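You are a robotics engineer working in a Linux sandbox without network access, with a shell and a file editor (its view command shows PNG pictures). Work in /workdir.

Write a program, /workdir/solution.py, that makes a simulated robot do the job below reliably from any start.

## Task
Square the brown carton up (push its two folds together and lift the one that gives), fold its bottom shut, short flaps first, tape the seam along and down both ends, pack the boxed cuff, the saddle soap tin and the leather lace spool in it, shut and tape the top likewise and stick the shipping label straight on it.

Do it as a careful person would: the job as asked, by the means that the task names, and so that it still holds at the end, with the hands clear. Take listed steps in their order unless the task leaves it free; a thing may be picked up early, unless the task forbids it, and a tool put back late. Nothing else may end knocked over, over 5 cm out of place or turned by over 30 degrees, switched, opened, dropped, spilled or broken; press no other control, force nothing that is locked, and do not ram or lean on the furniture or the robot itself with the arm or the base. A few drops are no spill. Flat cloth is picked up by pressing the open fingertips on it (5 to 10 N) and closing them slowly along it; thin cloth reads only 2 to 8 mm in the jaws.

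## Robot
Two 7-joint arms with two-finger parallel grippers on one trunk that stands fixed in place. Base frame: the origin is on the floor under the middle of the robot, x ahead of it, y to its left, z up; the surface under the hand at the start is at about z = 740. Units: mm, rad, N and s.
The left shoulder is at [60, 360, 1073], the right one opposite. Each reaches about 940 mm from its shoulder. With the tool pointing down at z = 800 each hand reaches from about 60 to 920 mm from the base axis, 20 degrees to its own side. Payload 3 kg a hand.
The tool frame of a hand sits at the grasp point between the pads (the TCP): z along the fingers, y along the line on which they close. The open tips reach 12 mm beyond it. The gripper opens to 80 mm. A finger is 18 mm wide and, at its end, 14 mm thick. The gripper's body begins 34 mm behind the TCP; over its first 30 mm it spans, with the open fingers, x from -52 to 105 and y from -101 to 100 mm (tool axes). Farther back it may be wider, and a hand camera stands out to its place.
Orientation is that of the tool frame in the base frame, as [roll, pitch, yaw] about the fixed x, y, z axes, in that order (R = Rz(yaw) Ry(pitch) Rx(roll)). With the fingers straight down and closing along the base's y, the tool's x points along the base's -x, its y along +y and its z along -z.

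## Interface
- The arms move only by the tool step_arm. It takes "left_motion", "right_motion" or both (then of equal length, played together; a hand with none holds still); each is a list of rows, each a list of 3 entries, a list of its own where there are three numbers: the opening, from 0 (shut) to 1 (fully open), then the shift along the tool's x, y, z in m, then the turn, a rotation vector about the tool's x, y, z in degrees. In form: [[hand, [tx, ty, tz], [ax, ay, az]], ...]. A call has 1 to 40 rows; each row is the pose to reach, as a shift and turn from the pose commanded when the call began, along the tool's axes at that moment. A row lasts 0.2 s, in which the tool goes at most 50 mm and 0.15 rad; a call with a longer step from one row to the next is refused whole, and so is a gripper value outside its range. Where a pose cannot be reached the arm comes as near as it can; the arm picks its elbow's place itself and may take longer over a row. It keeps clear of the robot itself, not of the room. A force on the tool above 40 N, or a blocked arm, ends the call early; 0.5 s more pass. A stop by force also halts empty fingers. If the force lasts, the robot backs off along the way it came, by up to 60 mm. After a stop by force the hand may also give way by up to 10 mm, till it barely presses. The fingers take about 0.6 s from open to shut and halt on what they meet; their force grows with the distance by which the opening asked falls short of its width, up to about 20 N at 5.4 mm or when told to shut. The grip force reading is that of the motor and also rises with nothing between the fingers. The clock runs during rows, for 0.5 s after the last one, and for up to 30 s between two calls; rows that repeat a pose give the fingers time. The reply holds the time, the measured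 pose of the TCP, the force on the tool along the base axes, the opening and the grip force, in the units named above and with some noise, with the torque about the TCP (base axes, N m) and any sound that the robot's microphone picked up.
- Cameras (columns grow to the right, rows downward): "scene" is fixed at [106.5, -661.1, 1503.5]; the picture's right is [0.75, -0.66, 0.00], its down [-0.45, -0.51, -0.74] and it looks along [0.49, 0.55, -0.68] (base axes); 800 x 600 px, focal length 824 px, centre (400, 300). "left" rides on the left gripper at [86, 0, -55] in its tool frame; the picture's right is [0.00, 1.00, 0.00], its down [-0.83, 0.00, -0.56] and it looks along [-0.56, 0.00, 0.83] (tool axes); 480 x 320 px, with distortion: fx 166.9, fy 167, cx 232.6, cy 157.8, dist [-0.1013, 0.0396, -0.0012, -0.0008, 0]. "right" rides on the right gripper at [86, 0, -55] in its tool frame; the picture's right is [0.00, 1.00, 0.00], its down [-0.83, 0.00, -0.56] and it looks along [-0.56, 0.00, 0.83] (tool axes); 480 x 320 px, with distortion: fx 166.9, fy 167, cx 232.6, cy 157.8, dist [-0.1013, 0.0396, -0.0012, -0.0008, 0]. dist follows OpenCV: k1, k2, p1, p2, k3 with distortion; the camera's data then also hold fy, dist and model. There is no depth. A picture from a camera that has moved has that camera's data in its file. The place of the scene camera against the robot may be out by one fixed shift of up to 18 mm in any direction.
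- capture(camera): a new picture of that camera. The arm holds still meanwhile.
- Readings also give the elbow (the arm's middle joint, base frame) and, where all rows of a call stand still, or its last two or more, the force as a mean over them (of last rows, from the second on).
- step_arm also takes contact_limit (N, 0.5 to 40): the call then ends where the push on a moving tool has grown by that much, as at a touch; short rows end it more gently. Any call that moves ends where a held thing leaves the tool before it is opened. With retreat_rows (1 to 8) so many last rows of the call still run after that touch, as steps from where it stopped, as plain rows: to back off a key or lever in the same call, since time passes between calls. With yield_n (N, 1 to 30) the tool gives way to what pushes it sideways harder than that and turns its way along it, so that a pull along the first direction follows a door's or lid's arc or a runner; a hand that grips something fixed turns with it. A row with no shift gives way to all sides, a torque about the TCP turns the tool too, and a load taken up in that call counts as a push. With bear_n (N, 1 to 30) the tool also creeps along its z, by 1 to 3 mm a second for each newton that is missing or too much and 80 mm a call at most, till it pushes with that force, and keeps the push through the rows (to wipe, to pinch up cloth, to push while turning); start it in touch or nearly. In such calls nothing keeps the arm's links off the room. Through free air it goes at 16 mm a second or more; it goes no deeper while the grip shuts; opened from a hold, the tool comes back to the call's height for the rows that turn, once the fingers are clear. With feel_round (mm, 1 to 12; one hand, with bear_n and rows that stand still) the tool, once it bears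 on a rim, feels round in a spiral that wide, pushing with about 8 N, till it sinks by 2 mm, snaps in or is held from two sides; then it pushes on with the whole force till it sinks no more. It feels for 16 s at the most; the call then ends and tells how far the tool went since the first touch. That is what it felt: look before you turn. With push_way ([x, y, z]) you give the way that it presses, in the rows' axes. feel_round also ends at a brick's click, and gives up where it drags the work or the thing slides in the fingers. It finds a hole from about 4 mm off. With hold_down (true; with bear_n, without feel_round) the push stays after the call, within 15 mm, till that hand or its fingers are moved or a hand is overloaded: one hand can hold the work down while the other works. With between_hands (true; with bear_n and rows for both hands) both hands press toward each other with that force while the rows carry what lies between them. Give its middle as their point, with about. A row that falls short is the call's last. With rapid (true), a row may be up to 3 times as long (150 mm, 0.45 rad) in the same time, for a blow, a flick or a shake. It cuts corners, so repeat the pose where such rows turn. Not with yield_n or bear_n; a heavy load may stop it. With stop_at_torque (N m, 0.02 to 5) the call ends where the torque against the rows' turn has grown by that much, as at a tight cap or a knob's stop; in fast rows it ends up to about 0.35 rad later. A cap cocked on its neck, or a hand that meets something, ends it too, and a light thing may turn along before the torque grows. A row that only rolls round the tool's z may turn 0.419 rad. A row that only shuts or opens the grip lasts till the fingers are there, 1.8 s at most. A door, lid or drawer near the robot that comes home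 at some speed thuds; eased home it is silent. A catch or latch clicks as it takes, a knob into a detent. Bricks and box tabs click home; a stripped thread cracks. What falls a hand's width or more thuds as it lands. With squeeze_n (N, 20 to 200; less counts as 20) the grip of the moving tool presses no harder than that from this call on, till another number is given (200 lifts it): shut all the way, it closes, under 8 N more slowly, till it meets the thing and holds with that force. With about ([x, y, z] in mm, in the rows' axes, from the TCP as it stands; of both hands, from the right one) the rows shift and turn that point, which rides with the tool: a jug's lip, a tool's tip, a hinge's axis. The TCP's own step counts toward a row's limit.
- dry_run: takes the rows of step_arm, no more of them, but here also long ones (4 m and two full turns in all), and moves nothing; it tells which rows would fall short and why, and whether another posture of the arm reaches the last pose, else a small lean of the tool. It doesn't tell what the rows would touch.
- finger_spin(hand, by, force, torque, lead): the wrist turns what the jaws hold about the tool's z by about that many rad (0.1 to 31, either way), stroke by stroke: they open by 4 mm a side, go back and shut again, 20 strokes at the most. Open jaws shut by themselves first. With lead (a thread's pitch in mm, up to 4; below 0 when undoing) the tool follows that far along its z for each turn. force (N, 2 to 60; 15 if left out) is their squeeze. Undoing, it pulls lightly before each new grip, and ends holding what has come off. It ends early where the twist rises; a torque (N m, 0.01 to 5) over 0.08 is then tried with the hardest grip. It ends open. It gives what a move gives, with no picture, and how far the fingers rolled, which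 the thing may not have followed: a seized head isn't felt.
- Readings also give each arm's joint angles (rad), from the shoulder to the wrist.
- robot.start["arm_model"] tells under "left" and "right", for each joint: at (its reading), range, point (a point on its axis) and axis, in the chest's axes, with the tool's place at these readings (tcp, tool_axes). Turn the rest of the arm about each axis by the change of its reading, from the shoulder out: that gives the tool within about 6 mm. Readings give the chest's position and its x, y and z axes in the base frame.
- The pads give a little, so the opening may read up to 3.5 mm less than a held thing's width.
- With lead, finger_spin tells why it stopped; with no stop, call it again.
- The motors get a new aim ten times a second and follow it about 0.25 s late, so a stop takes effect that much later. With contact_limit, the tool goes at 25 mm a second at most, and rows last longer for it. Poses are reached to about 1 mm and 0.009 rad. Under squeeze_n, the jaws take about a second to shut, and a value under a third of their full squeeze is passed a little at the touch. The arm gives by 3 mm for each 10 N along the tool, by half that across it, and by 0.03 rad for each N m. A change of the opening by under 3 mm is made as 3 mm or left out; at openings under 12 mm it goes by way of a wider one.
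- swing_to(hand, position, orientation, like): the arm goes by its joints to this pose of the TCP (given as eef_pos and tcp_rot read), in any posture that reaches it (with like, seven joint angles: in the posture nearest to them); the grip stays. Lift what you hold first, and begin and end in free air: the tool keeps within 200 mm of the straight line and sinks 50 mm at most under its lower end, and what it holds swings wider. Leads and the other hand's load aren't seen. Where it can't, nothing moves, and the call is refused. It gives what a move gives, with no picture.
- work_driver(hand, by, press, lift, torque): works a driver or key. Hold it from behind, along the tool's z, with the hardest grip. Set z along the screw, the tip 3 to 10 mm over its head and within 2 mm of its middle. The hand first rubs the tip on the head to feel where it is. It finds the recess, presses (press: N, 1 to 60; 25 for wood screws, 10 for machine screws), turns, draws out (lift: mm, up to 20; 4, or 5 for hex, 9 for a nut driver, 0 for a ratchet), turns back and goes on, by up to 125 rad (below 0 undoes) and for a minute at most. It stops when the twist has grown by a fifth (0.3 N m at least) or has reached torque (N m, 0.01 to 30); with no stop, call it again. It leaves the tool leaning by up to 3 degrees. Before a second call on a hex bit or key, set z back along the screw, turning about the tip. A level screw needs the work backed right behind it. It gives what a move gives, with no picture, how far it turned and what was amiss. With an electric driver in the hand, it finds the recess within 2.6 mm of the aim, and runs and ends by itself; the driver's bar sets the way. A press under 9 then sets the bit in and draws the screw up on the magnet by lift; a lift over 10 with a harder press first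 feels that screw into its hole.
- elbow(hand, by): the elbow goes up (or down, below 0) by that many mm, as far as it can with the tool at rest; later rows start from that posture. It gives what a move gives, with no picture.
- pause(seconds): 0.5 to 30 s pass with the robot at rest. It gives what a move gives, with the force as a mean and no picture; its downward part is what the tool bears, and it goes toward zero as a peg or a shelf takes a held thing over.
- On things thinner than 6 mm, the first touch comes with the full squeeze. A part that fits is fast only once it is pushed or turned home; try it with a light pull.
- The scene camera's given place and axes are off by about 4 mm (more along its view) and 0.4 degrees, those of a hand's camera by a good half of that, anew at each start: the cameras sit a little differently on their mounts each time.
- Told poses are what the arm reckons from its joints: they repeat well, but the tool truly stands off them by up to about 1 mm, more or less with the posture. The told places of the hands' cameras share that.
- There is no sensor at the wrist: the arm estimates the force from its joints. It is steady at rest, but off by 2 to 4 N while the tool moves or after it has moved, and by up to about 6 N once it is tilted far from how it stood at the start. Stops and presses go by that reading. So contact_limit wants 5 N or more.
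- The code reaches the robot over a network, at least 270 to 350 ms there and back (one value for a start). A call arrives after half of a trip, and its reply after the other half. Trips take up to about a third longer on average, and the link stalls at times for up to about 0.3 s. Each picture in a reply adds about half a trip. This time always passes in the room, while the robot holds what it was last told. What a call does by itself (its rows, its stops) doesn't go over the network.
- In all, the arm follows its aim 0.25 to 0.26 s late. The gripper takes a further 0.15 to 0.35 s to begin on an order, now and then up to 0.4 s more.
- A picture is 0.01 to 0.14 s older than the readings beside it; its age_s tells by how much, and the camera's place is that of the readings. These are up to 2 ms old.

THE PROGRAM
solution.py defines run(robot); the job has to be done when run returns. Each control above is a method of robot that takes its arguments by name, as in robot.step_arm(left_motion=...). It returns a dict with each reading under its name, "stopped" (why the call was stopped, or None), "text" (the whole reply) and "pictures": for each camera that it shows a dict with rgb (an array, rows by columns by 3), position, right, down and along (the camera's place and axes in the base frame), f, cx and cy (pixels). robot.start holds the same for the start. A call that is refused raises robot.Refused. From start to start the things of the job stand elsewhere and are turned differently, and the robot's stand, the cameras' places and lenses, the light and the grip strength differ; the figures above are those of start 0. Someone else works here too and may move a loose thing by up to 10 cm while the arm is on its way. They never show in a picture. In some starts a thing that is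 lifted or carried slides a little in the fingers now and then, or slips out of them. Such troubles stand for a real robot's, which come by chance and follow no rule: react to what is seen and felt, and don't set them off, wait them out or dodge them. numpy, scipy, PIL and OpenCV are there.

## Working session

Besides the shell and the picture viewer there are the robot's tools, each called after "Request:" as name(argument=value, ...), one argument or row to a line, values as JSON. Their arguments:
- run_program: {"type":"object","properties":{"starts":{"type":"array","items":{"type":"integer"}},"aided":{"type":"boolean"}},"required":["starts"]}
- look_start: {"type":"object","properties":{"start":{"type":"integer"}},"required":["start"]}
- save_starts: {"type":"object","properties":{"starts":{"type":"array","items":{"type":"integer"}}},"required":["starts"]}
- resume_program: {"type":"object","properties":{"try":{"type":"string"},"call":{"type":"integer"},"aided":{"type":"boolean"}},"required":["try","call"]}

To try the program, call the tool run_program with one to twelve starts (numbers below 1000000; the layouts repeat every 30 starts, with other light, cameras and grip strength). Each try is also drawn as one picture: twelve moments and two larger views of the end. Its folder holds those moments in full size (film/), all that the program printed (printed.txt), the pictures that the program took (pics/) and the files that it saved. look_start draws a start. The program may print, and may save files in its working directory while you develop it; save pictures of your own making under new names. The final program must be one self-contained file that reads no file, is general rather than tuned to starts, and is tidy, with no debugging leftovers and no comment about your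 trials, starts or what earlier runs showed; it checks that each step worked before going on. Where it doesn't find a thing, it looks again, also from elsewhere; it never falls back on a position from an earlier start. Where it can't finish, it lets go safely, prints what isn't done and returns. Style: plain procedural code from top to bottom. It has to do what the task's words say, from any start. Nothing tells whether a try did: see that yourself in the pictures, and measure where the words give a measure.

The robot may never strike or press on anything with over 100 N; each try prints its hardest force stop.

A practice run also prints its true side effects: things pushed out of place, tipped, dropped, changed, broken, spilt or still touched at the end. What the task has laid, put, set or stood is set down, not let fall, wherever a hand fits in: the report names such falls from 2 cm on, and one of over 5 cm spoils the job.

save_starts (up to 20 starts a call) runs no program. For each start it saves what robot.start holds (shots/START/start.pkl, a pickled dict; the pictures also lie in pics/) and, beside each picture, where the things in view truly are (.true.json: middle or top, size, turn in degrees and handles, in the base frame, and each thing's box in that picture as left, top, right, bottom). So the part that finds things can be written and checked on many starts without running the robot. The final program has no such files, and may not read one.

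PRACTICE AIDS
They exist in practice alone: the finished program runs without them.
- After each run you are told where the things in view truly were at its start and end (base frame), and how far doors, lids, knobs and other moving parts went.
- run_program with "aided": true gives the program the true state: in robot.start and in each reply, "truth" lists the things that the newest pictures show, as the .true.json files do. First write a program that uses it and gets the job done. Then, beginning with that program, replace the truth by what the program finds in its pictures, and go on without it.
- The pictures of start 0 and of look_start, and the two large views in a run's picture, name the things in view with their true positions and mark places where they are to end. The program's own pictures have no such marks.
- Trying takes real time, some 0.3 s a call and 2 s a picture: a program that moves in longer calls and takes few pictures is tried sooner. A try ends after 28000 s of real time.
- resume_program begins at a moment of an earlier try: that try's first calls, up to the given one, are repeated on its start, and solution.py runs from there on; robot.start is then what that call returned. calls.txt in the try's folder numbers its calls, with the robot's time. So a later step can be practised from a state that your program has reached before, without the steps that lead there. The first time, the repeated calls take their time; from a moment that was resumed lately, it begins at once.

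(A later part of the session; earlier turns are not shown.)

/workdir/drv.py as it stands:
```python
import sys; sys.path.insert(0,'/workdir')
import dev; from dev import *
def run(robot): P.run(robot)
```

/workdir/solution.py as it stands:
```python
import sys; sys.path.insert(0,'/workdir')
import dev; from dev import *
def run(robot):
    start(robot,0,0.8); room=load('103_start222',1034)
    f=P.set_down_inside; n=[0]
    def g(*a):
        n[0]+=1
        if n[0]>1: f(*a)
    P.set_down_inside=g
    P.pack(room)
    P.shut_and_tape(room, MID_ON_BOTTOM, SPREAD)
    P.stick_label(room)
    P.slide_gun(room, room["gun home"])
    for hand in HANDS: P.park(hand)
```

```bash
cd /workdir && grep -v cramped runs/106_start222/log.txt | grep -E "see|inside|!!|in:|down|sounds|label|pushed" | cut -c1-170 | head -70
```

```text
[1071] see box [461. 159.] -1.1 err [1.  0.5] -0.1 bbf=90 btf=-38 bw=92 ftf=-38 ltf=0 lw=88 rtf=0 rw=88
[1076] see box [461. 160.] -1.2 err [1.  0.8] -0.1 btf=-38 bw=92 ftf=-38 lbf=90 ltf=0 lw=88 rtf=0 rw=88
[1076] inside boxed cuff [-78. -86.   0.] -0.0
[1123] see box [459.  20.] 0.2 err [1.4 0.8] -0.1 btf=-38 bw=92 ftf=-38 lbf=90 ltf=0 lw=88 rtf=0 rw=88
[1129] see boxed cuff [461. 411.] -1.1 err [0.8 1.6] -0.1 
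[1150] see boxed cuff [544. 648.] 0.3 err [0.5 1.1] 0.3 
[1180] see box [459. 159.] -0.4 err [1.  0.1] -0.4 btf=-38 bw=92 ftf=-38 lbf=90 ltf=0 lw=88 rtf=0 rw=88
[1185] see boxed cuff [544. 648.] 0.3 err [0.5 1.2] 0.3 
[1199] !! ['set_down_inside:1408', 'pack:1461'] stopped in row 20 (left hand): the held thing left the tool; the commanded pose is now the []
[1208] see box [458. 159.] -0.2 err [1.  0.5] -0.2 btf=-38 bw=92 ftf=-38 lbf=90 ltf=0 lw=88 rtf=0 rw=88
[1208] inside boxed cuff [-78. -86.   0.] 0.0
[1256] see box [458.  21.] 0.1 err [1.8 0.3] -0.2 btf=-38 bw=92 ftf=-38 lbf=90 ltf=0 lw=88 rtf=0 rw=88
[1262] see boxed cuff [466. 404.] 6.5 err [0.7 1.2] -0.5 
[1282] see boxed cuff [543. 649.] 0.1 err [0.4 1.5] 0.1 
[1313] see box [458. 160.] -0.1 err [ 1.2 -0.1] -0.1 btf=-38 bw=92 ftf=-37 lbf=90 ltf=0 lw=88 rtf=0 rw=88
[1318] see boxed cuff [543. 649.] -0.2 err [0.3 1.6] -0.2 
[1344] in: L e=[-1, 0, 0] F=[2, -1, -2] g=54.8 R e=[0, 0, 0] F=[2, 1, -3] g=64.0 
[1346] down 0.3: L e=[0, 0, 0] F=[1, -1, -1] g=54.8 R e=[0, 0, 0] F=[2, 1, -4] g=64.0 
[1359] see box [458. 160.] -0.0 err [1.2 0.4] -0.0 btf=-38 bw=92 ftf=-37 lbf=90 ltf=0 lw=88 rtf=0 rw=88
[1359] inside boxed cuff [ -1. -13.   0.] 0.81
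[1366] see saddle soap tin [421. 646.] 0.0 err [0.6 1. ] 
[1392] in: L e=[0, -1, 1] F=[2, -2, -2] g=52.4 R e=[0, 0, 0] F=[2, 2, -3] g=64.0 
[1394] down -1.1: L e=[0, 0, 0] F=[1, 0, -1] g=52.4 R e=[0, 0, 0] F=[3, 2, -3] g=64.0 
[1407] see box [459. 157.] -0.8 err [ 0.9 -1.4] -0.3 btf=-32 bw=92 ftf=-37 lbf=90 ltf=0 lw=88 rtf=0 rw=88
[1407] inside saddle soap tin [ -3. -39.   0.] 0.91
[1412] see leather lace spool [305. 647.] 0.0 err [0.6 0.3] 
[1437] in: L e=[-1, 0, -2] F=[4, -1, 2] g=42.9 R e=[0, 0, 0] F=[2, 3, -4] g=64.0 
[1439] down 0.2: L e=[0, 0, 0] F=[3, -2, 0] g=42.9 R e=[0, 0, 0] F=[1, 2, -3] g=64.0 
[1452] see box [459. 157.] -0.9 err [ 1.1 -1.5] -0.4 btf=-32 bw=92 ftf=-37 lbf=90 ltf=0 lw=88 rtf=-0 rw=88
[1452] inside leather lace spool [-1. 17.  0.] 0.76
[1484] see box [458. 157.] -88.9 err [1.4 0.6] -0.2 bbf=90 btf=-38 bw=92 ftf=-37 ltf=0 lw=88 rtf=-0 rw=88
[1543] see box [458. 157.] 91.2 err [1.8 0.5] -0.2 bbf=90 btf=-38 bw=92 ftf=-37 ltf=91 lw=88 rbf=90 rtf=93 rw=88
[1572] see box [457. 160.] 179.3 err [1.2 1.2] -0.2 bbf=90 btf=-38 bw=92 fbf=90 ftf=-37 lbf=90 ltf=91 lw=88 rtf=93 rw=88
[1612] see box [457. 160.] -0.8 err [1.4 0.2] bbf=90 btf=46 bw=92 fbf=90 ftf=44 lbf=90 ltf=91 lw=88 rbf=90 rtf=93
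[1619] see gun [ 326. -359.] 89.6 err [-2.1  1.5] -0.4 
[1634] see gun [ 374. -162.] 82.9 err [-2.8  1.9] -0.1 
[1639] see gun [ 376. -165.] 82.5 err [-0.6 -0.2] -0.5 
[1780] sounds missing set()
[1792] see box [458. 160.] -0.7 err [ 2.1 -0. ] -0.5 bbf=90 btf=90 bw=92 fbf=90 ftf=90 lbf=90 ltf=91 lw=88 rbf=90 rtf=93 rw=88
[1804] see label [ 454. -284.] 1.3 err [-0.1  0.1] -0.7 
[1823] label pinched roll 35 gap 0.3 q=[ 0.48  0.04 -0.07  2.75 -1.39  0.75  0.24]: L e=[0, 0, 0] F=[4, -1, -2] g=79.4 R e=[1, 0, 0] F=[3, 4, -4] g=0.3 snap
[1885] see box [463. 159.] -0.7 err [ 2.1 -0.1] -0.2 bbf=90 btf=90 bw=92 fbf=90 ftf=90 lbf=90 ltf=91 lw=88 rbf=90 rtf=93 rw=88
[1885] label on box [ 6. -0.] 0.4 0.73
[1892] see gun [ 373. -162.] 82.5 err [-2.6  1.5] -0.5 
[1907] see gun [ 328. -358.] 86.6 err [-2.   1.1] -0.4 
[1919] see gun [ 332. -360.] 92.0 err [-2.4  0.9] -0.0 
```

View /workdir/runs/106_start222/film.png

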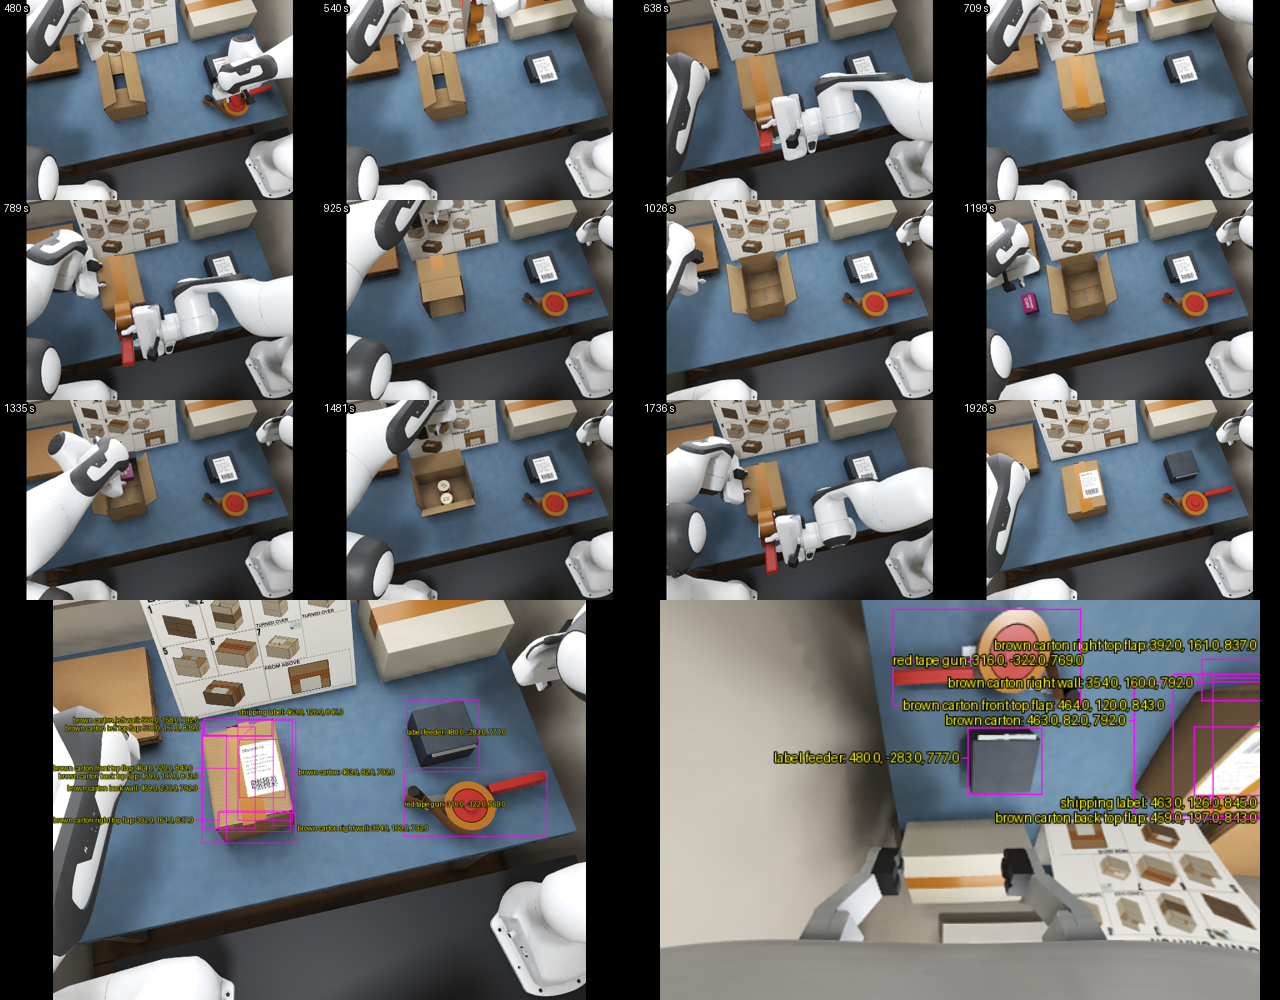

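```bash
cd /workdir && cp drv.py solution.py
```

```text
(no output)
```

Request:
run_program(
  starts=[211,227,228,229,230,231,232,233,234,235],
  aided=true,
)

```text
start 211: the program ran to its end; ended at 1188 s after 531 calls; force stops 0; side effects: none; picture: runs/107_start211/film.png
truly, at the start (base frame, mm): boxed cuff middle [368.0, 339.0, 758.0], turned 144.0 degrees; brown carton inside top [423.0, 141.0, 818.0], turned -115.0 degrees; saddle soap tin middle [610.0, 279.0, 753.0], turned -47.0 degrees; leather lace spool middle [496.0, 427.0, 758.0], turned 37.0 degrees; shipping label middle [515.0, -341.0, 815.0], turned -81.0 degrees; brown carton left bottom flap middle [400.0, 185.0, 748.0], turned to 0.0 degrees (shut 90.0, open 0.0); brown carton left wall middle [476.0, 149.0, 748.0], turned to 2.0 degrees (shut 90.0, open 0.0); brown carton front bottom flap middle [383.0, 160.0, 742.0], turned to 0.0 degrees (shut 90.0, open 0.0); carton leaflet middle [835.0, 0.0, 873.0], turned -87.0 degrees; brown carton left top flap middle [553.0, 112.0, 748.0], turned to 0.0 degrees (shut 90.0, open 0.0); brown carton front top flap middle [544.0, 84.0, 742.0], turned to 0.0 degrees (shut 90.0, open 0.0); brown carton back top flap middle [479.0, -52.0, 751.0], turned to 0.0 degrees (shut 90.0, open 0.0); brown carton back wall middle [399.0, -14.0, 751.0], turned to 178.0 degrees (shut 90.0, open 0.0); brown carton back bottom flap middle [319.0, 25.0, 751.0], turned to 0.0 degrees (shut 90.0, open 0.0); card bundle middle [790.0, 475.0, 761.0], turned -90.0 degrees
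truly, at the end (base frame, mm): brown carton middle [493.0, 29.0, 792.0], turned -179.0 degrees; boxed cuff middle [488.0, 89.0, 762.0], turned -89.0 degrees; brown carton inside top [492.0, 106.0, 748.0], turned -179.0 degrees; saddle soap tin middle [490.0, 69.0, 793.0], turned 8.0 degrees; leather lace spool middle [490.0, 162.0, 769.0], turned 1.0 degrees; shipping label middle [515.0, -341.0, 815.0], turned -81.0 degrees; brown carton back top flap middle [483.0, 202.0, 876.0], turned to -30.5 degrees (shut 90.0, open 0.0); red tape gun middle [380.0, -324.0, 769.0], turned 92.0 degrees; label feeder middle [541.0, -337.0, 777.0], turned -81.0 degrees; brown carton right top flap middle [382.0, 103.0, 877.0], turned to 0.1 degrees (shut 90.0, open 0.0); brown carton left top flap middle [596.0, 108.0, 877.0], turned to -1.5 degrees (shut 90.0, open 0.0); brown carton back wall middle [484.0, 182.0, 793.0], turned to 92.5 degrees (shut 90.0, open 0.0); brown carton front top flap middle [494.0, 6.0, 873.0], turned to -37.4 degrees (shut 90.0, open 0.0)
truly, parts that move: brown carton left bottom flap turns from 90 (shut) to 0 (open) degrees: 0 at the start, 0 to 151.3 on the way, 89.8 at the end; brown carton left wall turns from 90 (shut) to 0 (open) degrees: 2 at the start, 2 to 135 on the way, 87.5 at the end; brown carton front bottom flap turns from 90 (shut) to 0 (open) degrees: 0 at the start, 0 to 90.4 on the way, 90.1 at the end; brown carton left top flap turns from 90 (shut) to 0 (open) degrees: 0 at the start, -1.7 to 0 on the way, -1.5 at the end; brown carton front top flap turns from 90 (shut) to 0 (open) degrees: 0 at the start, -66.7 to 1.5 on the way, -37.4 at the end; brown carton back top flap turns from 90 (shut) to 0 (open) degrees: 0 at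 the start, -67.4 to 2 on the way, -30.5 at the end; brown carton back wall turns from 90 (shut) to 0 (open) degrees: 178 at the start, 45 to 178 on the way, 92.5 at the end; brown carton back bottom flap turns from 90 (shut) to 0 (open) degrees: 0 at the start, -0.2 to 90.4 on the way, 89.9 at the end
[928] !! ['set_down_inside:1408', 'pack:1461'] stopped in row 20 (left hand): the held thing left the tool; the commanded pose is now the []
[1060] !! ['pick_up:815', 'set_down_inside:1403'] stopped in row 4 (left hand): the held thing left the tool; the commanded pose is now the  []
Stopped because the leather lace spool could not be found. Not done: pack it; shut and tape its top; label it.

start 227: the program ran to its end; ended at 1415 s after 619 calls; force stops 0; side effects: none; picture: runs/107_start227/film.png
truly, at the start (base frame, mm): brown carton middle [433.0, 187.0, 742.0], turned -69.0 degrees; boxed cuff middle [402.0, 429.0, 758.0], turned 146.0 degrees; brown carton inside top [392.0, 171.0, 818.0], turned -69.0 degrees; saddle soap tin middle [581.0, 230.0, 753.0], turned -96.0 degrees; leather lace spool middle [534.0, 462.0, 758.0], turned -5.0 degrees; shipping label middle [499.0, -350.0, 815.0], turned -59.0 degrees; carton leaflet middle [740.0, 31.0, 873.0], turned -95.0 degrees; brown carton back top flap middle [569.0, 78.0, 751.0], turned to 0.0 degrees (shut 90.0, open 0.0); brown carton back wall middle [486.0, 46.0, 751.0], turned to 178.0 degrees (shut 90.0, open 0.0); brown carton back bottom flap middle [403.0, 15.0, 751.0], turned to 0.0 degrees (shut 90.0, open 0.0); brown carton left wall middle [423.0, 215.0, 748.0], turned to 2.0 degrees (shut 90.0, open 0.0); brown carton left top flap middle [502.0, 245.0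, 748.0], turned to 0.0 degrees (shut 90.0, open 0.0); brown carton front top flap middle [517.0, 218.0, 742.0], turned to 0.0 degrees (shut 90.0, open 0.0); brown carton left bottom flap middle [343.0, 185.0, 748.0], turned to 0.0 degrees (shut 90.0, open 0.0); brown carton front bottom flap middle [350.0, 155.0, 742.0], turned to 0.0 degrees (shut 90.0, open 0.0); label feeder middle [521.0, -337.0, 777.0], turned -59.0 degrees
truly, at the end (base frame, mm): brown carton middle [450.0, 39.0, 792.0], turned -180.0 degrees; shipping label middle [450.0, 79.0, 845.0], turned -91.0 degrees; brown carton back top flap middle [443.0, 155.0, 843.0], turned to 90.2 degrees (shut 90.0, open 0.0); label feeder middle [521.0, -337.0, 777.0], turned -59.0 degrees; brown carton back wall middle [443.0, 193.0, 792.0], turned to 92.5 degrees (shut 90.0, open 0.0); brown carton right top flap middle [378.0, 117.0, 837.0], turned to 92.5 degrees (shut 90.0, open 0.0); red tape gun middle [303.0, -264.0, 769.0], turned 90.0 degrees; brown carton left top flap middle [515.0, 115.0, 839.0], turned to 90.8 degrees (shut 90.0, open 0.0); brown carton front top flap middle [450.0, 78.0, 843.0], turned to 90.3 degrees (shut 90.0, open 0.0); brown carton right wall middle [340.0, 116.0, 792.0], turned to 87.5 degrees (shut 90.0, open 0.0); brown carton left wall middle [553.0, 117.0, 792.0], turned to 87.5 degrees (shut 90.0, open 0.0)
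truly, parts that move: brown carton back top flap turns from 90 (shut) to 0 (open) degrees: 0 at the start, -67.5 to 90.4 on the way, 90.2 at the end; brown carton back wall turns from 90 (shut) to 0 (open) degrees: 178 at the start, 45 to 178 on the way, 92.5 at the end; brown carton back bottom flap turns from 90 (shut) to 0 (open) degrees: 0 at the start, -0.1 to 90.4 on the way, 90 at the end; brown carton left wall turns from 90 (shut) to 0 (open) degrees: 2 at the start, 2 to 135 on the way, 87.5 at the end; brown carton left top flap turns from 90 (shut) to 0 (open) degrees: 0 at the start, -1.3 to 149.7 on the way, 90.8 at the end; brown carton front top flap turns from 90 (shut) to 0 (open) degrees: 0 at the start, -67.2 to 90.4 on the way, 90.3 at the end; brown carton left bottom flap turns from 90 (shut) to 0 (open) degrees: 0 at the start, 0 to 153 on the way, 89.7 at the end; brown carton front bottom flap turns from 90 (shut) to 0 (open) degrees: 0 at the start, 0 to 90.4 on the way, 90 at the end
[138] !! ['set_aside:864', 'clear_the_bench:879'] stopped in row 14 (left hand): the held thing left the tool; the commanded pose is now the []
The carton is packed, taped and labelled.

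start 228: the program ran to its end; ended at 1382 s after 596 calls; force stops 0; side effects: none; picture: runs/107_start228/film.png
truly, at the start (base frame, mm): brown carton middle [492.0, 12.0, 742.0], turned -75.0 degrees; boxed cuff middle [311.0, 75.0, 758.0], turned 62.0 degrees; brown carton inside top [449.0, 0.0, 818.0], turned -75.0 degrees; saddle soap tin middle [502.0, 288.0, 753.0], turned 30.0 degrees; leather lace spool middle [575.0, 187.0, 758.0], turned -156.0 degrees; shipping label middle [535.0, -467.0, 815.0], turned -100.0 degrees; brown carton back wall middle [531.0, -133.0, 751.0], turned to 178.0 degrees (shut 90.0, open 0.0); brown carton back bottom flap middle [445.0, -156.0, 751.0], turned to 0.0 degrees (shut 90.0, open 0.0); brown carton back top flap middle [617.0, -110.0, 751.0], turned to 0.0 degrees (shut 90.0, open 0.0); label feeder middle [561.0, -471.0, 777.0], turned -100.0 degrees; card bundle middle [790.0, 375.0, 761.0], turned -90.0 degrees; brown carton left top flap middle [567.0, 63.0, 748.0], turned to 0.0 degrees (shut 90.0, open 0.0); red tape gun middle [375.0, -460.0, 769.0], turned 86.0 degrees; brown carton front top flap middle [578.0, 35.0, 742.0], turned to 0.0 degrees (shut 90.0, open 0.0); brown carton left wall middle [484.0, 41.0, 748.0], turned to 2.0 degrees (shut 90.0, open 0.0); carton leaflet middle [816.0, -84.0, 873.0], turned -93.0 degrees
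truly, at the end (base frame, mm): brown carton middle [496.0, -6.0, 792.0], turned -180.0 degrees; shipping label middle [493.0, 33.0, 845.0], turned -91.0 degrees; red tape gun middle [375.0, -459.0, 769.0], turned 85.0 degrees; label feeder middle [561.0, -471.0, 777.0], turned -100.0 degrees; brown carton back top flap middle [489.0, 109.0, 843.0], turned to 90.2 degrees (shut 90.0, open 0.0); brown carton back wall middle [489.0, 148.0, 792.0], turned to 92.5 degrees (shut 90.0, open 0.0); brown carton right top flap middle [424.0, 72.0, 837.0], turned to 93.4 degrees (shut 90.0, open 0.0); brown carton right wall middle [386.0, 70.0, 792.0], turned to 87.5 degrees (shut 90.0, open 0.0); brown carton left top flap middle [561.0, 70.0, 838.0], turned to 91.9 degrees (shut 90.0, open 0.0); brown carton front top flap middle [496.0, 32.0, 843.0], turned to 90.3 degrees (shut 90.0, open 0.0)
truly, parts that move: brown carton back wall turns from 90 (shut) to 0 (open) degrees: 178 at the start, 45 to 178 on the way, 92.5 at the end; brown carton back bottom flap turns from 90 (shut) to 0 (open) degrees: 0 at the start, -0.3 to 90.4 on the way, 90 at the end; brown carton back top flap turns from 90 (shut) to 0 (open) degrees: 0 at the start, -67.6 to 90.4 on the way, 90.2 at the end; brown carton left top flap turns from 90 (shut) to 0 (open) degrees: 0 at the start, -1.5 to 151.5 on the way, 91.9 at the end; brown carton front top flap turns from 90 (shut) to 0 (open) degrees: 0 at the start, -67.1 to 90.4 on the way, 90.3 at the end; brown carton left wall turns from 90 (shut) to 0 (open) degrees: 2 at the start, 2 to 135 on the way, 87.5 at the end; brown carton front bottom flap turns from 90 (shut) to 0 (open) degrees: 0 at the start, 0 to 90.4 on the way, 90 at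 the end; brown carton left bottom flap turns from 90 (shut) to 0 (open) degrees: 0 at the start, 0 to 152.1 on the way, 89.7 at the end
[961] !! ['rise:251', 'find_box:691'] None ['d as far as the arm can: row 4 (row 4: the arm is stretched; short by 32.0 mm and 0.0 rad)']
The carton is packed, taped and labelled.

start 229: the program ran to its end; ended at 1563 s after 664 calls; force stops 0; side effects: none; picture: runs/107_start229/film.png
truly, at the start (base frame, mm): brown carton middle [456.0, 58.0, 742.0], turned -90.0 degrees; boxed cuff middle [283.0, 268.0, 758.0], turned 1.0 degrees; brown carton inside top [411.0, 58.0, 818.0], turned -90.0 degrees; saddle soap tin middle [267.0, 171.0, 753.0], turned 80.0 degrees; leather lace spool middle [379.0, 319.0, 758.0], turned -48.0 degrees; shipping label middle [499.0, -390.0, 815.0], turned -71.0 degrees; brown carton back bottom flap middle [367.0, -92.0, 751.0], turned to 0.0 degrees (shut 90.0, open 0.0); brown carton back wall middle [455.0, -92.0, 751.0], turned to 178.0 degrees (shut 90.0, open 0.0); brown carton right bottom flap middle [370.0, -122.0, 744.0], turned to -0.0 degrees (shut 90.0, open 0.0); brown carton right wall middle [455.0, -122.0, 744.0], turned to 2.0 degrees (shut 90.0, open 0.0); card bundle middle [740.0, 375.0, 761.0], turned -90.0 degrees; brown carton back top flap middle [544.0, -92.0, 751.0], turned to 0.0 degrees (shut 90.0, open 0.0); brown carton front bottom flap middle [367.0, 58.0, 742.0], turned to 0.0 degrees (shut 90.0, open 0.0); brown carton left bottom flap middle [371.0, 88.0, 748.0], turned to 0.0 degrees (shut 90.0, open 0.0); brown carton left wall middle [456.0, 88.0, 748.0], turned to 2.0 degrees (shut 90.0, open 0.0); brown carton right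 top flap middle [540.0, -122.0, 744.0], turned to -0.0 degrees (shut 90.0, open 0.0)
truly, at the end (base frame, mm): brown carton middle [443.0, -4.0, 792.0], turned -179.0 degrees; shipping label middle [442.0, 38.0, 845.0], turned -89.0 degrees; red tape gun middle [343.0, -360.0, 769.0], turned 86.0 degrees; label feeder middle [524.0, -381.0, 777.0], turned -71.0 degrees; brown carton back top flap middle [435.0, 111.0, 843.0], turned to 90.2 degrees (shut 90.0, open 0.0); brown carton back wall middle [435.0, 150.0, 792.0], turned to 92.4 degrees (shut 90.0, open 0.0); brown carton right top flap middle [370.0, 73.0, 838.0], turned to 91.9 degrees (shut 90.0, open 0.0); brown carton left top flap middle [508.0, 73.0, 839.0], turned to 90.0 degrees (shut 90.0, open 0.0); brown carton front top flap middle [443.0, 34.0, 843.0], turned to 90.3 degrees (shut 90.0, open 0.0); brown carton right wall middle [332.0, 71.0, 792.0], turned to 87.6 degrees (shut 90.0, open 0.0)
truly, parts that move: brown carton back bottom flap turns from 90 (shut) to 0 (open) degrees: 0 at the start, 0 to 90.4 on the way, 90 at the end; brown carton back wall turns from 90 (shut) to 0 (open) degrees: 178 at the start, 45 to 178 on the way, 92.4 at the end; brown carton right bottom flap turns from 90 (shut) to 0 (open) degrees: -0 at the start, -0 to 152.5 on the way, 89.7 at the end; brown carton right wall turns from 90 (shut) to 0 (open) degrees: 2 at the start, 2 to 135 on the way, 87.6 at the end; brown carton back top flap turns from 90 (shut) to 0 (open) degrees: 0 at the start, -66.9 to 90.4 on the way, 90.2 at the end; brown carton front bottom flap turns from 90 (shut) to 0 (open) degrees: 0 at the start, 0 to 90.4 on the way, 90 at the end; brown carton left bottom flap turns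 from 90 (shut) to 0 (open) degrees: 0 at the start, 0 to 152.6 on the way, 89.7 at the end; brown carton left wall turns from 90 (shut) to 0 (open) degrees: 2 at the start, 2 to 135 on the way, 87.6 at the end
The carton is packed, taped and labelled.

start 230: the program ran to its end; ended at 1332 s after 658 calls; force stops 0; side effects: none; picture: runs/107_start230/film.png
truly, at the start (base frame, mm): brown carton middle [421.0, 139.0, 742.0], turned -91.0 degrees; boxed cuff middle [341.0, 428.0, 758.0], turned 31.0 degrees; brown carton inside top [377.0, 140.0, 818.0], turned -91.0 degrees; saddle soap tin middle [400.0, 315.0, 753.0], turned 53.0 degrees; leather lace spool middle [571.0, 292.0, 758.0], turned 176.0 degrees; shipping label middle [547.0, -240.0, 815.0], turned -86.0 degrees; brown carton back top flap middle [507.0, -12.0, 751.0], turned to 0.0 degrees (shut 90.0, open 0.0); brown carton back wall middle [418.0, -11.0, 751.0], turned to 178.0 degrees (shut 90.0, open 0.0); brown carton front top flap middle [510.0, 138.0, 742.0], turned to 0.0 degrees (shut 90.0, open 0.0); brown carton left wall middle [422.0, 169.0, 748.0], turned to 2.0 degrees (shut 90.0, open 0.0); carton leaflet middle [791.0, 25.0, 873.0], turned -93.0 degrees; brown carton left top flap middle [507.0, 168.0, 748.0], turned to 0.0 degrees (shut 90.0, open 0.0); brown carton left bottom flap middle [337.0, 171.0, 748.0], turned to 0.0 degrees (shut 90.0, open 0.0); brown carton back bottom flap middle [330.0, -9.0, 751.0], turned to 0.0 degrees (shut 90.0, open 0.0); label feeder middle [573.0, -238.0, 777.0], turned -86.0 degrees; brown carton front bottom flap middle [332.0, 141.0, 742.0], turned to 0.0 degrees (shut 90.0, open 0.0)
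truly, at the end (base frame, mm): brown carton middle [537.0, -33.0, 792.0], turned 166.0 degrees; boxed cuff middle [548.0, 35.0, 762.0], turned 77.0 degrees; saddle soap tin middle [390.0, 363.0, 753.0], turned 164.0 degrees; leather lace spool middle [591.0, 596.0, 758.0], turned 175.0 degrees; shipping label middle [547.0, -240.0, 815.0], turned -86.0 degrees; brown carton back top flap middle [574.0, 140.0, 873.0], turned to -38.1 degrees (shut 90.0, open 0.0); red tape gun middle [411.0, -381.0, 769.0], turned 85.0 degrees; brown carton right top flap middle [450.0, 68.0, 877.0], turned to 1.4 degrees (shut 90.0, open 0.0); label feeder middle [573.0, -238.0, 777.0], turned -86.0 degrees; brown carton back wall middle [569.0, 118.0, 793.0], turned to 92.5 degrees (shut 90.0, open 0.0); brown carton right wall middle [449.0, 69.0, 793.0], turned to 87.5 degrees (shut 90.0, open 0.0); brown carton front top flap middle [532.0, -55.0, 874.0], turned to -36.9 degrees (shut 90.0, open 0.0); brown carton left top flap middle [657.0, 16.0, 877.0], turned to 0.0 degrees (shut 90.0, open 0.0)
truly, parts that move: brown carton back top flap turns from 90 (shut) to 0 (open) degrees: 0 at the start, -67.2 to 1.3 on the way, -38.1 at the end; brown carton back wall turns from 90 (shut) to 0 (open) degrees: 178 at the start, 45 to 178 on the way, 92.5 at the end; brown carton front top flap turns from 90 (shut) to 0 (open) degrees: 0 at the start, -66 to 1 on the way, -36.9 at the end; brown carton left wall turns from 90 (shut) to 0 (open) degrees: 2 at the start, 2 to 135 on the way, 87.5 at the end; brown carton left top flap turns from 90 (shut) to 0 (open) degrees: 0 at the start, 0 to 0 on the way, 0 at the end; brown carton left bottom flap turns from 90 (shut) to 0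 (open) degrees: 0 at the start, 0 to 154.7 on the way, 90.4 at the end; brown carton back bottom flap turns from 90 (shut) to 0 (open) degrees: 0 at the start, 0 to 90.3 on the way, 89.9 at the end; brown carton front bottom flap turns from 90 (shut) to 0 (open) degrees: 0 at the start, 0 to 90.4 on the way, 90.1 at the end
[617] !! ['put_gun_back:1278', 'tape_seam:1361'] stopped in row 8 (right hand): the held thing left the tool; the commanded pose is now the []
[896] !! ['pick_up:815', 'set_down_inside:1403'] stopped in row 4 (left hand): the held thing left the tool; the commanded pose is now the  []
[965] !! ['set_down_inside:1408', 'pack:1461'] stopped in row 19 (left hand): the held thing left the tool; the commanded pose is now the []
Stopped because the saddle soap tin could not be picked up. Not done: pack it; shut and tape its top; label it.

start 231: the program ran to its end; ended at 1449 s after 631 calls; force stops 0; side effects: none; picture: runs/107_start231/film.png
truly, at the start (base frame, mm): boxed cuff middle [391.0, 284.0, 758.0], turned -90.0 degrees; brown carton inside top [514.0, 176.0, 818.0], turned -136.0 degrees; saddle soap tin middle [500.0, 396.0, 753.0], turned 49.0 degrees; leather lace spool middle [600.0, 338.0, 758.0], turned -174.0 degrees; shipping label middle [637.0, -308.0, 815.0], turned -75.0 degrees; brown carton back top flap middle [498.0, -24.0, 751.0], turned to 0.0 degrees (shut 90.0, open 0.0); brown carton back wall middle [437.0, 41.0, 751.0], turned to 178.0 degrees (shut 90.0, open 0.0); brown carton left bottom flap middle [508.0, 226.0, 748.0], turned to 0.0 degrees (shut 90.0, open 0.0); brown carton back bottom flap middle [375.0, 105.0, 751.0], turned to 0.0 degrees (shut 90.0, open 0.0); brown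 carton front top flap middle [606.0, 80.0, 742.0], turned to 0.0 degrees (shut 90.0, open 0.0); brown carton right bottom flap middle [356.0, 82.0, 744.0], turned to -0.0 degrees (shut 90.0, open 0.0); brown carton front bottom flap middle [484.0, 208.0, 742.0], turned to 0.0 degrees (shut 90.0, open 0.0); brown carton left top flap middle [625.0, 103.0, 748.0], turned to 0.0 degrees (shut 90.0, open 0.0); brown carton left wall middle [567.0, 165.0, 748.0], turned to 2.0 degrees (shut 90.0, open 0.0); red tape gun middle [456.0, -368.0, 769.0], turned 71.0 degrees; label feeder middle [662.0, -302.0, 777.0], turned -75.0 degrees
truly, at the end (base frame, mm): brown carton middle [499.0, 38.0, 792.0], turned -180.0 degrees; shipping label middle [499.0, 80.0, 845.0], turned -90.0 degrees; red tape gun middle [455.0, -372.0, 769.0], turned 73.0 degrees; brown carton back top flap middle [492.0, 153.0, 843.0], turned to 90.2 degrees (shut 90.0, open 0.0); brown carton back wall middle [492.0, 192.0, 792.0], turned to 92.5 degrees (shut 90.0, open 0.0); brown carton right top flap middle [427.0, 116.0, 837.0], turned to 93.0 degrees (shut 90.0, open 0.0); brown carton right wall middle [389.0, 114.0, 792.0], turned to 87.5 degrees (shut 90.0, open 0.0); brown carton left top flap middle [564.0, 114.0, 839.0], turned to 90.3 degrees (shut 90.0, open 0.0); brown carton front top flap middle [499.0, 76.0, 843.0], turned to 90.3 degrees (shut 90.0, open 0.0); label feeder middle [662.0, -302.0, 777.0], turned -75.0 degrees
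truly, parts that move: brown carton back top flap turns from 90 (shut) to 0 (open) degrees: 0 at the start, -67.6 to 90.4 on the way, 90.2 at the end; brown carton back wall turns from 90 (shut) to 0 (open) degrees: 178 at the start, 45 to 178 on the way, 92.5 at the end; brown carton left bottom flap turns from 90 (shut) to 0 (open) degrees: 0 at the start, 0 to 152.3 on the way, 89.7 at the end; brown carton back bottom flap turns from 90 (shut) to 0 (open) degrees: 0 at the start, 0 to 90.4 on the way, 90 at the end; brown carton front top flap turns from 90 (shut) to 0 (open) degrees: 0 at the start, -65.7 to 90.4 on the way, 90.3 at the end; brown carton right bottom flap turns from 90 (shut) to 0 (open) degrees: -0 at the start, -0 to 151 on the way, 89.7 at the end; brown carton front bottom flap turns from 90 (shut) to 0 (open) degrees: 0 at the start, 0 to 90.4 on the way, 90 at the end; brown carton left top flap turns from 90 (shut) to 0 (open) degrees: 0 at the start, -1.1 to 148.9 on the way, 90.3 at the end
[13] !! ['find_leaflet:559', 'survey:712'] None [' as far as the arm can: row 10 (row 10: the arm is stretched; short by 5.0 mm and 0.0 rad)']
The carton is packed, taped and labelled.

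start 232: the program ran to its end; ended at 1435 s after 623 calls; force stops 0; side effects: none; picture: runs/107_start232/film.png
truly, at the start (base frame, mm): brown carton middle [400.0, 95.0, 742.0], turned -90.0 degrees; boxed cuff middle [451.0, 274.0, 758.0], turned 107.0 degrees; brown carton inside top [355.0, 95.0, 818.0], turned -90.0 degrees; saddle soap tin middle [407.0, 420.0, 753.0], turned -47.0 degrees; leather lace spool middle [608.0, 149.0, 758.0], turned -167.0 degrees; shipping label middle [510.0, -365.0, 815.0], turned -90.0 degrees; carton leaflet middle [769.0, -15.0, 873.0], turned -90.0 degrees; brown carton back top flap middle [489.0, -55.0, 751.0], turned to 0.0 degrees (shut 90.0, open 0.0); brown carton front top flap middle [489.0, 95.0, 742.0], turned to 0.0 degrees (shut 90.0, open 0.0); brown carton left top flap middle [485.0, 125.0, 748.0], turned to 0.0 degrees (shut 90.0, open 0.0); brown carton back wall middle [400.0, -55.0, 751.0], turned to 178.0 degrees (shut 90.0, open 0.0); brown carton left wall middle [400.0, 125.0, 748.0], turned to 2.0 degrees (shut 90.0, open 0.0); card bundle middle [740.0, 425.0, 761.0], turned -90.0 degrees; label feeder middle [536.0, -365.0, 777.0], turned -90.0 degrees; brown carton back bottom flap middle [311.0, -55.0, 751.0], turned to 0.0 degrees (shut 90.0, open 0.0); brown carton left bottom flap middle [315.0, 125.0, 748.0], turned to 0.0 degrees (shut 90.0, open 0.0)
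truly, at the end (base frame, mm): brown carton middle [489.0, -3.0, 792.0], turned -180.0 degrees; shipping label middle [485.0, 40.0, 845.0], turned -90.0 degrees; red tape gun middle [341.0, -378.0, 769.0], turned 88.0 degrees; label feeder middle [536.0, -365.0, 777.0], turned -90.0 degrees; brown carton back top flap middle [483.0, 112.0, 843.0], turned to 90.2 degrees (shut 90.0, open 0.0); brown carton back wall middle [483.0, 151.0, 792.0], turned to 92.5 degrees (shut 90.0, open 0.0); brown carton right top flap middle [417.0, 75.0, 837.0], turned to 92.8 degrees (shut 90.0, open 0.0); brown carton left top flap middle [554.0, 72.0, 839.0], turned to 90.0 degrees (shut 90.0, open 0.0); brown carton right wall middle [379.0, 74.0, 792.0], turned to 87.5 degrees (shut 90.0, open 0.0); brown carton front top flap middle [489.0, 35.0, 843.0], turned to 90.3 degrees (shut 90.0, open 0.0)
truly, parts that move: brown carton back top flap turns from 90 (shut) to 0 (open) degrees: 0 at the start, -67.6 to 90.4 on the way, 90.2 at the end; brown carton front top flap turns from 90 (shut) to 0 (open) degrees: 0 at the start, -66.5 to 90.4 on the way, 90.3 at the end; brown carton left top flap turns from 90 (shut) to 0 (open) degrees: 0 at the start, 0 to 147.6 on the way, 90 at the end; brown carton back wall turns from 90 (shut) to 0 (open) degrees: 178 at the start, 45 to 178 on the way, 92.5 at the end; brown carton left wall turns from 90 (shut) to 0 (open) degrees: 2 at the start, 2 to 135 on the way, 87.5 at the end; brown carton back bottom flap turns from 90 (shut) to 0 (open) degrees: 0 at the start, 0 to 90.3 on the way, 90 at the end; brown carton left bottom flap turns from 90 (shut) to 0 (open) degrees: 0 at the start, 0 to 151.8 on the way, 89.7 at the end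; brown carton front bottom flap turns from 90 (shut) to 0 (open) degrees: 0 at the start, 0 to 90.4 on the way, 90 at the end
[869] !! ['set_down_inside:1408', 'pack:1461'] stopped in row 4 (left hand): the held thing left the tool; the commanded pose is now the  []
The carton is packed, taped and labelled.

start 233: the program ran to its end; ended at 1503 s after 661 calls; force stops 0; side effects: none; picture: runs/107_start233/film.png
truly, at the start (base frame, mm): boxed cuff middle [390.0, 311.0, 758.0], turned 36.0 degrees; brown carton inside top [397.0, 134.0, 818.0], turned -85.0 degrees; saddle soap tin middle [502.0, 407.0, 753.0], turned -148.0 degrees; leather lace spool middle [630.0, 117.0, 758.0], turned -30.0 degrees; shipping label middle [572.0, -224.0, 815.0], turned -108.0 degrees; brown carton back wall middle [454.0, -12.0, 751.0], turned to 178.0 degrees (shut 90.0, open 0.0); brown carton back top flap middle [543.0, -5.0, 751.0], turned to 0.0 degrees (shut 90.0, open 0.0); brown carton back bottom flap middle [366.0, -19.0, 751.0], turned to 0.0 degrees (shut 90.0, open 0.0); brown carton left wall middle [439.0, 167.0, 748.0], turned to 2.0 degrees (shut 90.0, open 0.0); brown carton left bottom flap middle [355.0, 160.0, 748.0], turned to 0.0 degrees (shut 90.0, open 0.0); label feeder middle [597.0, -233.0, 777.0], turned -108.0 degrees; brown carton front top flap middle [530.0, 145.0, 742.0], turned to 0.0 degrees (shut 90.0, open 0.0); brown carton left top flap middle [524.0, 174.0, 748.0], turned to 0.0 degrees (shut 90.0, open 0.0); brown carton front bottom flap middle [353.0, 130.0, 742.0], turned to 0.0 degrees (shut 90.0, open 0.0); red tape gun middle [340.0, -286.0, 769.0], turned 91.0 degrees; carton leaflet middle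 [809.0, 51.0, 873.0], turned -93.0 degrees
truly, at the end (base frame, mm): brown carton middle [493.0, 120.0, 792.0], turned 179.0 degrees; shipping label middle [489.0, 165.0, 845.0], turned -90.0 degrees; brown carton back top flap middle [489.0, 235.0, 843.0], turned to 90.2 degrees (shut 90.0, open 0.0); brown carton right top flap middle [423.0, 200.0, 838.0], turned to 92.0 degrees (shut 90.0, open 0.0); brown carton back wall middle [490.0, 273.0, 792.0], turned to 92.5 degrees (shut 90.0, open 0.0); brown carton front top flap middle [494.0, 158.0, 843.0], turned to 90.3 degrees (shut 90.0, open 0.0); brown carton right wall middle [385.0, 199.0, 792.0], turned to 87.5 degrees (shut 90.0, open 0.0); red tape gun middle [347.0, -282.0, 769.0], turned 85.0 degrees; brown carton left top flap middle [560.0, 193.0, 839.0], turned to 90.0 degrees (shut 90.0, open 0.0); label feeder middle [597.0, -233.0, 777.0], turned -108.0 degrees; brown carton left wall middle [598.0, 194.0, 792.0], turned to 87.5 degrees (shut 90.0, open 0.0)
truly, parts that move: brown carton back wall turns from 90 (shut) to 0 (open) degrees: 178 at the start, 45 to 178 on the way, 92.5 at the end; brown carton back top flap turns from 90 (shut) to 0 (open) degrees: 0 at the start, -67.3 to 90.4 on the way, 90.2 at the end; brown carton back bottom flap turns from 90 (shut) to 0 (open) degrees: 0 at the start, -0.3 to 90.4 on the way, 90 at the end; brown carton left wall turns from 90 (shut) to 0 (open) degrees: 2 at the start, 2 to 135 on the way, 87.5 at the end; brown carton left bottom flap turns from 90 (shut) to 0 (open) degrees: 0 at the start, 0 to 154 on the way, 90.3 at the end; brown carton front top flap turns from 90 (shut) to 0 (open) degrees: 0 at the start, -66.8 to 90.4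 on the way, 90.3 at the end; brown carton left top flap turns from 90 (shut) to 0 (open) degrees: 0 at the start, -1.3 to 148.4 on the way, 90 at the end; brown carton front bottom flap turns from 90 (shut) to 0 (open) degrees: 0 at the start, 0 to 90.4 on the way, 90 at the end
[952] !! ['pick_up:815', 'set_down_inside:1403'] stopped in row 4 (left hand): the held thing left the tool; the commanded pose is now the  []
[970] !! ['pick_up:815', 'set_down_inside:1403'] stopped in row 4 (left hand): the held thing left the tool; the commanded pose is now the  []
The carton is packed, taped and labelled.

start 234: the program ran to its end; ended at 1406 s after 597 calls; force stops 0; side effects: none; picture: runs/107_start234/film.png
truly, at the start (base frame, mm): brown carton middle [379.0, 151.0, 742.0], turned -94.0 degrees; boxed cuff middle [379.0, 401.0, 758.0], turned 140.0 degrees; brown carton inside top [334.0, 154.0, 818.0], turned -94.0 degrees; saddle soap tin middle [271.0, 411.0, 753.0], turned 38.0 degrees; leather lace spool middle [602.0, 151.0, 758.0], turned 126.0 degrees; shipping label middle [510.0, -365.0, 815.0], turned -90.0 degrees; carton leaflet middle [769.0, -15.0, 873.0], turned -90.0 degrees; card bundle middle [740.0, 425.0, 761.0], turned -90.0 degrees; brown carton back top flap middle [458.0, -4.0, 751.0], turned to 0.0 degrees (shut 90.0, open 0.0); brown carton front top flap middle [468.0, 145.0, 742.0], turned to 0.0 degrees (shut 90.0, open 0.0); brown carton left top flap middle [466.0, 176.0, 748.0], turned to 0.0 degrees (shut 90.0, open 0.0); brown carton back wall middle [369.0, 2.0, 751.0], turned to 178.0 degrees (shut 90.0, open 0.0); brown carton left wall middle [381.0, 181.0, 748.0], turned to 2.0 degrees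 (shut 90.0, open 0.0); brown carton left bottom flap middle [296.0, 187.0, 748.0], turned to 0.0 degrees (shut 90.0, open 0.0); brown carton back bottom flap middle [280.0, 8.0, 751.0], turned to 0.0 degrees (shut 90.0, open 0.0); brown carton front bottom flap middle [290.0, 157.0, 742.0], turned to 0.0 degrees (shut 90.0, open 0.0)
truly, at the end (base frame, mm): brown carton middle [478.0, -2.0, 792.0], turned -180.0 degrees; shipping label middle [475.0, 39.0, 845.0], turned -90.0 degrees; red tape gun middle [343.0, -375.0, 769.0], turned 88.0 degrees; label feeder middle [536.0, -365.0, 777.0], turned -90.0 degrees; brown carton back top flap middle [472.0, 114.0, 843.0], turned to 90.2 degrees (shut 90.0, open 0.0); brown carton back wall middle [472.0, 152.0, 792.0], turned to 92.5 degrees (shut 90.0, open 0.0); brown carton right top flap middle [406.0, 76.0, 837.0], turned to 92.8 degrees (shut 90.0, open 0.0); brown carton left top flap middle [543.0, 74.0, 838.0], turned to 91.0 degrees (shut 90.0, open 0.0); brown carton right wall middle [368.0, 75.0, 792.0], turned to 87.5 degrees (shut 90.0, open 0.0); brown carton front top flap middle [478.0, 36.0, 843.0], turned to 90.3 degrees (shut 90.0, open 0.0)
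truly, parts that move: brown carton back top flap turns from 90 (shut) to 0 (open) degrees: 0 at the start, -67.5 to 90.4 on the way, 90.2 at the end; brown carton front top flap turns from 90 (shut) to 0 (open) degrees: 0 at the start, -66.8 to 90.4 on the way, 90.3 at the end; brown carton left top flap turns from 90 (shut) to 0 (open) degrees: 0 at the start, -1.5 to 150.2 on the way, 91 at the end; brown carton back wall turns from 90 (shut) to 0 (open) degrees: 178 at the start, 45 to 178 on the way, 92.5 at the end; brown carton left wall turns from 90 (shut) to 0 (open) degrees: 2 at the start, 2 to 135 on the way, 87.5 at the end; brown carton left bottom flap turns from 90 (shut) to 0 (open) degrees: 0 at the start, 0 to 151.7 on the way, 89.7 at the end; brown carton back bottom flap turns from 90 (shut) to 0 (open) degrees: 0 at the start, -0.2 to 90.4 on the way, 90 at the end; brown carton front bottom flap turns from 90 (shut) to 0 (open) degrees: 0 at the start, 0 to 90.4 on the way, 90 at the end
The carton is packed, taped and labelled.

start 235: the program ran to its end; ended at 1428 s after 597 calls; force stops 0; side effects: none; picture: runs/107_start235/film.png
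truly, at the start (base frame, mm): brown carton middle [400.0, 45.0, 742.0], turned -90.0 degrees; boxed cuff middle [346.0, 348.0, 758.0], turned 39.0 degrees; brown carton inside top [355.0, 45.0, 818.0], turned -90.0 degrees; saddle soap tin middle [521.0, 188.0, 753.0], turned 113.0 degrees; leather lace spool middle [426.0, 239.0, 758.0], turned 138.0 degrees; shipping label middle [510.0, -415.0, 815.0], turned -90.0 degrees; brown carton back top flap middle [489.0, -105.0, 751.0], turned to 0.0 degrees (shut 90.0, open 0.0); card bundle middle [740.0, 375.0, 761.0], turned -90.0 degrees; carton leaflet middle [769.0, -65.0, 873.0], turned -90.0 degrees; brown carton back wall middle [400.0, -105.0, 751.0], turned to 178.0 degrees (shut 90.0, open 0.0); brown carton front top flap middle [489.0, 45.0, 742.0], turned to 0.0 degrees (shut 90.0, open 0.0); brown carton left top flap middle [485.0, 75.0, 748.0], turned to 0.0 degrees (shut 90.0, open 0.0); label feeder middle [536.0, -415.0, 777.0], turned -90.0 degrees; brown carton back bottom flap middle [311.0, -105.0, 751.0], turned to 0.0 degrees (shut 90.0, open 0.0); brown carton left wall middle [400.0, 75.0, 748.0], turned to 2.0 degrees (shut 90.0, open 0.0); brown carton front bottom flap middle [311.0, 45.0, 742.0], turned to 0.0 degrees (shut 90.0, open 0.0)
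truly, at the end (base frame, mm): brown carton middle [473.0, -9.0, 792.0], turned 180.0 degrees; shipping label middle [472.0, 32.0, 845.0], turned -91.0 degrees; red tape gun middle [340.0, -427.0, 769.0], turned 88.0 degrees; label feeder middle [536.0, -415.0, 777.0], turned -90.0 degrees; brown carton back top flap middle [468.0, 106.0, 843.0], turned to 90.2 degrees (shut 90.0, open 0.0); brown carton back wall middle [468.0, 145.0, 792.0], turned to 92.5 degrees (shut 90.0, open 0.0); brown carton right top flap middle [402.0, 70.0, 838.0], turned to 91.0 degrees (shut 90.0, open 0.0); brown carton left top flap middle [539.0, 66.0, 838.0], turned to 91.9 degrees (shut 90.0, open 0.0); brown carton right wall middle [364.0, 68.0, 792.0], turned to 87.5 degrees (shut 90.0, open 0.0); brown carton front top flap middle [473.0, 29.0, 843.0], turned to 90.3 degrees (shut 90.0, open 0.0)
truly, parts that move: brown carton back top flap turns from 90 (shut) to 0 (open) degrees: 0 at the start, -67.9 to 90.3 on the way, 90.2 at the end; brown carton back wall turns from 90 (shut) to 0 (open) degrees: 178 at the start, 45 to 178 on the way, 92.5 at the end; brown carton front top flap turns from 90 (shut) to 0 (open) degrees: 0 at the start, -66.6 to 90.4 on the way, 90.3 at the end; brown carton left top flap turns from 90 (shut) to 0 (open) degrees: 0 at the start, -1.8 to 151.5 on the way, 91.9 at the end; brown carton back bottom flap turns from 90 (shut) to 0 (open) degrees: 0 at the start, -0.1 to 90.4 on the way, 90 at the end; brown carton left wall turns from 90 (shut) to 0 (open) degrees: 2 at the start, 2 to 135 on the way, 87.5 at the end; brown carton front bottom flap turns from 90 (shut) to 0 (open) degrees: 0 at the start, 0 to 90.4 on the way, 90 at the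 end; brown carton left bottom flap turns from 90 (shut) to 0 (open) degrees: 0 at the start, 0 to 153 on the way, 89.7 at the end
The carton is packed, taped and labelled.
```

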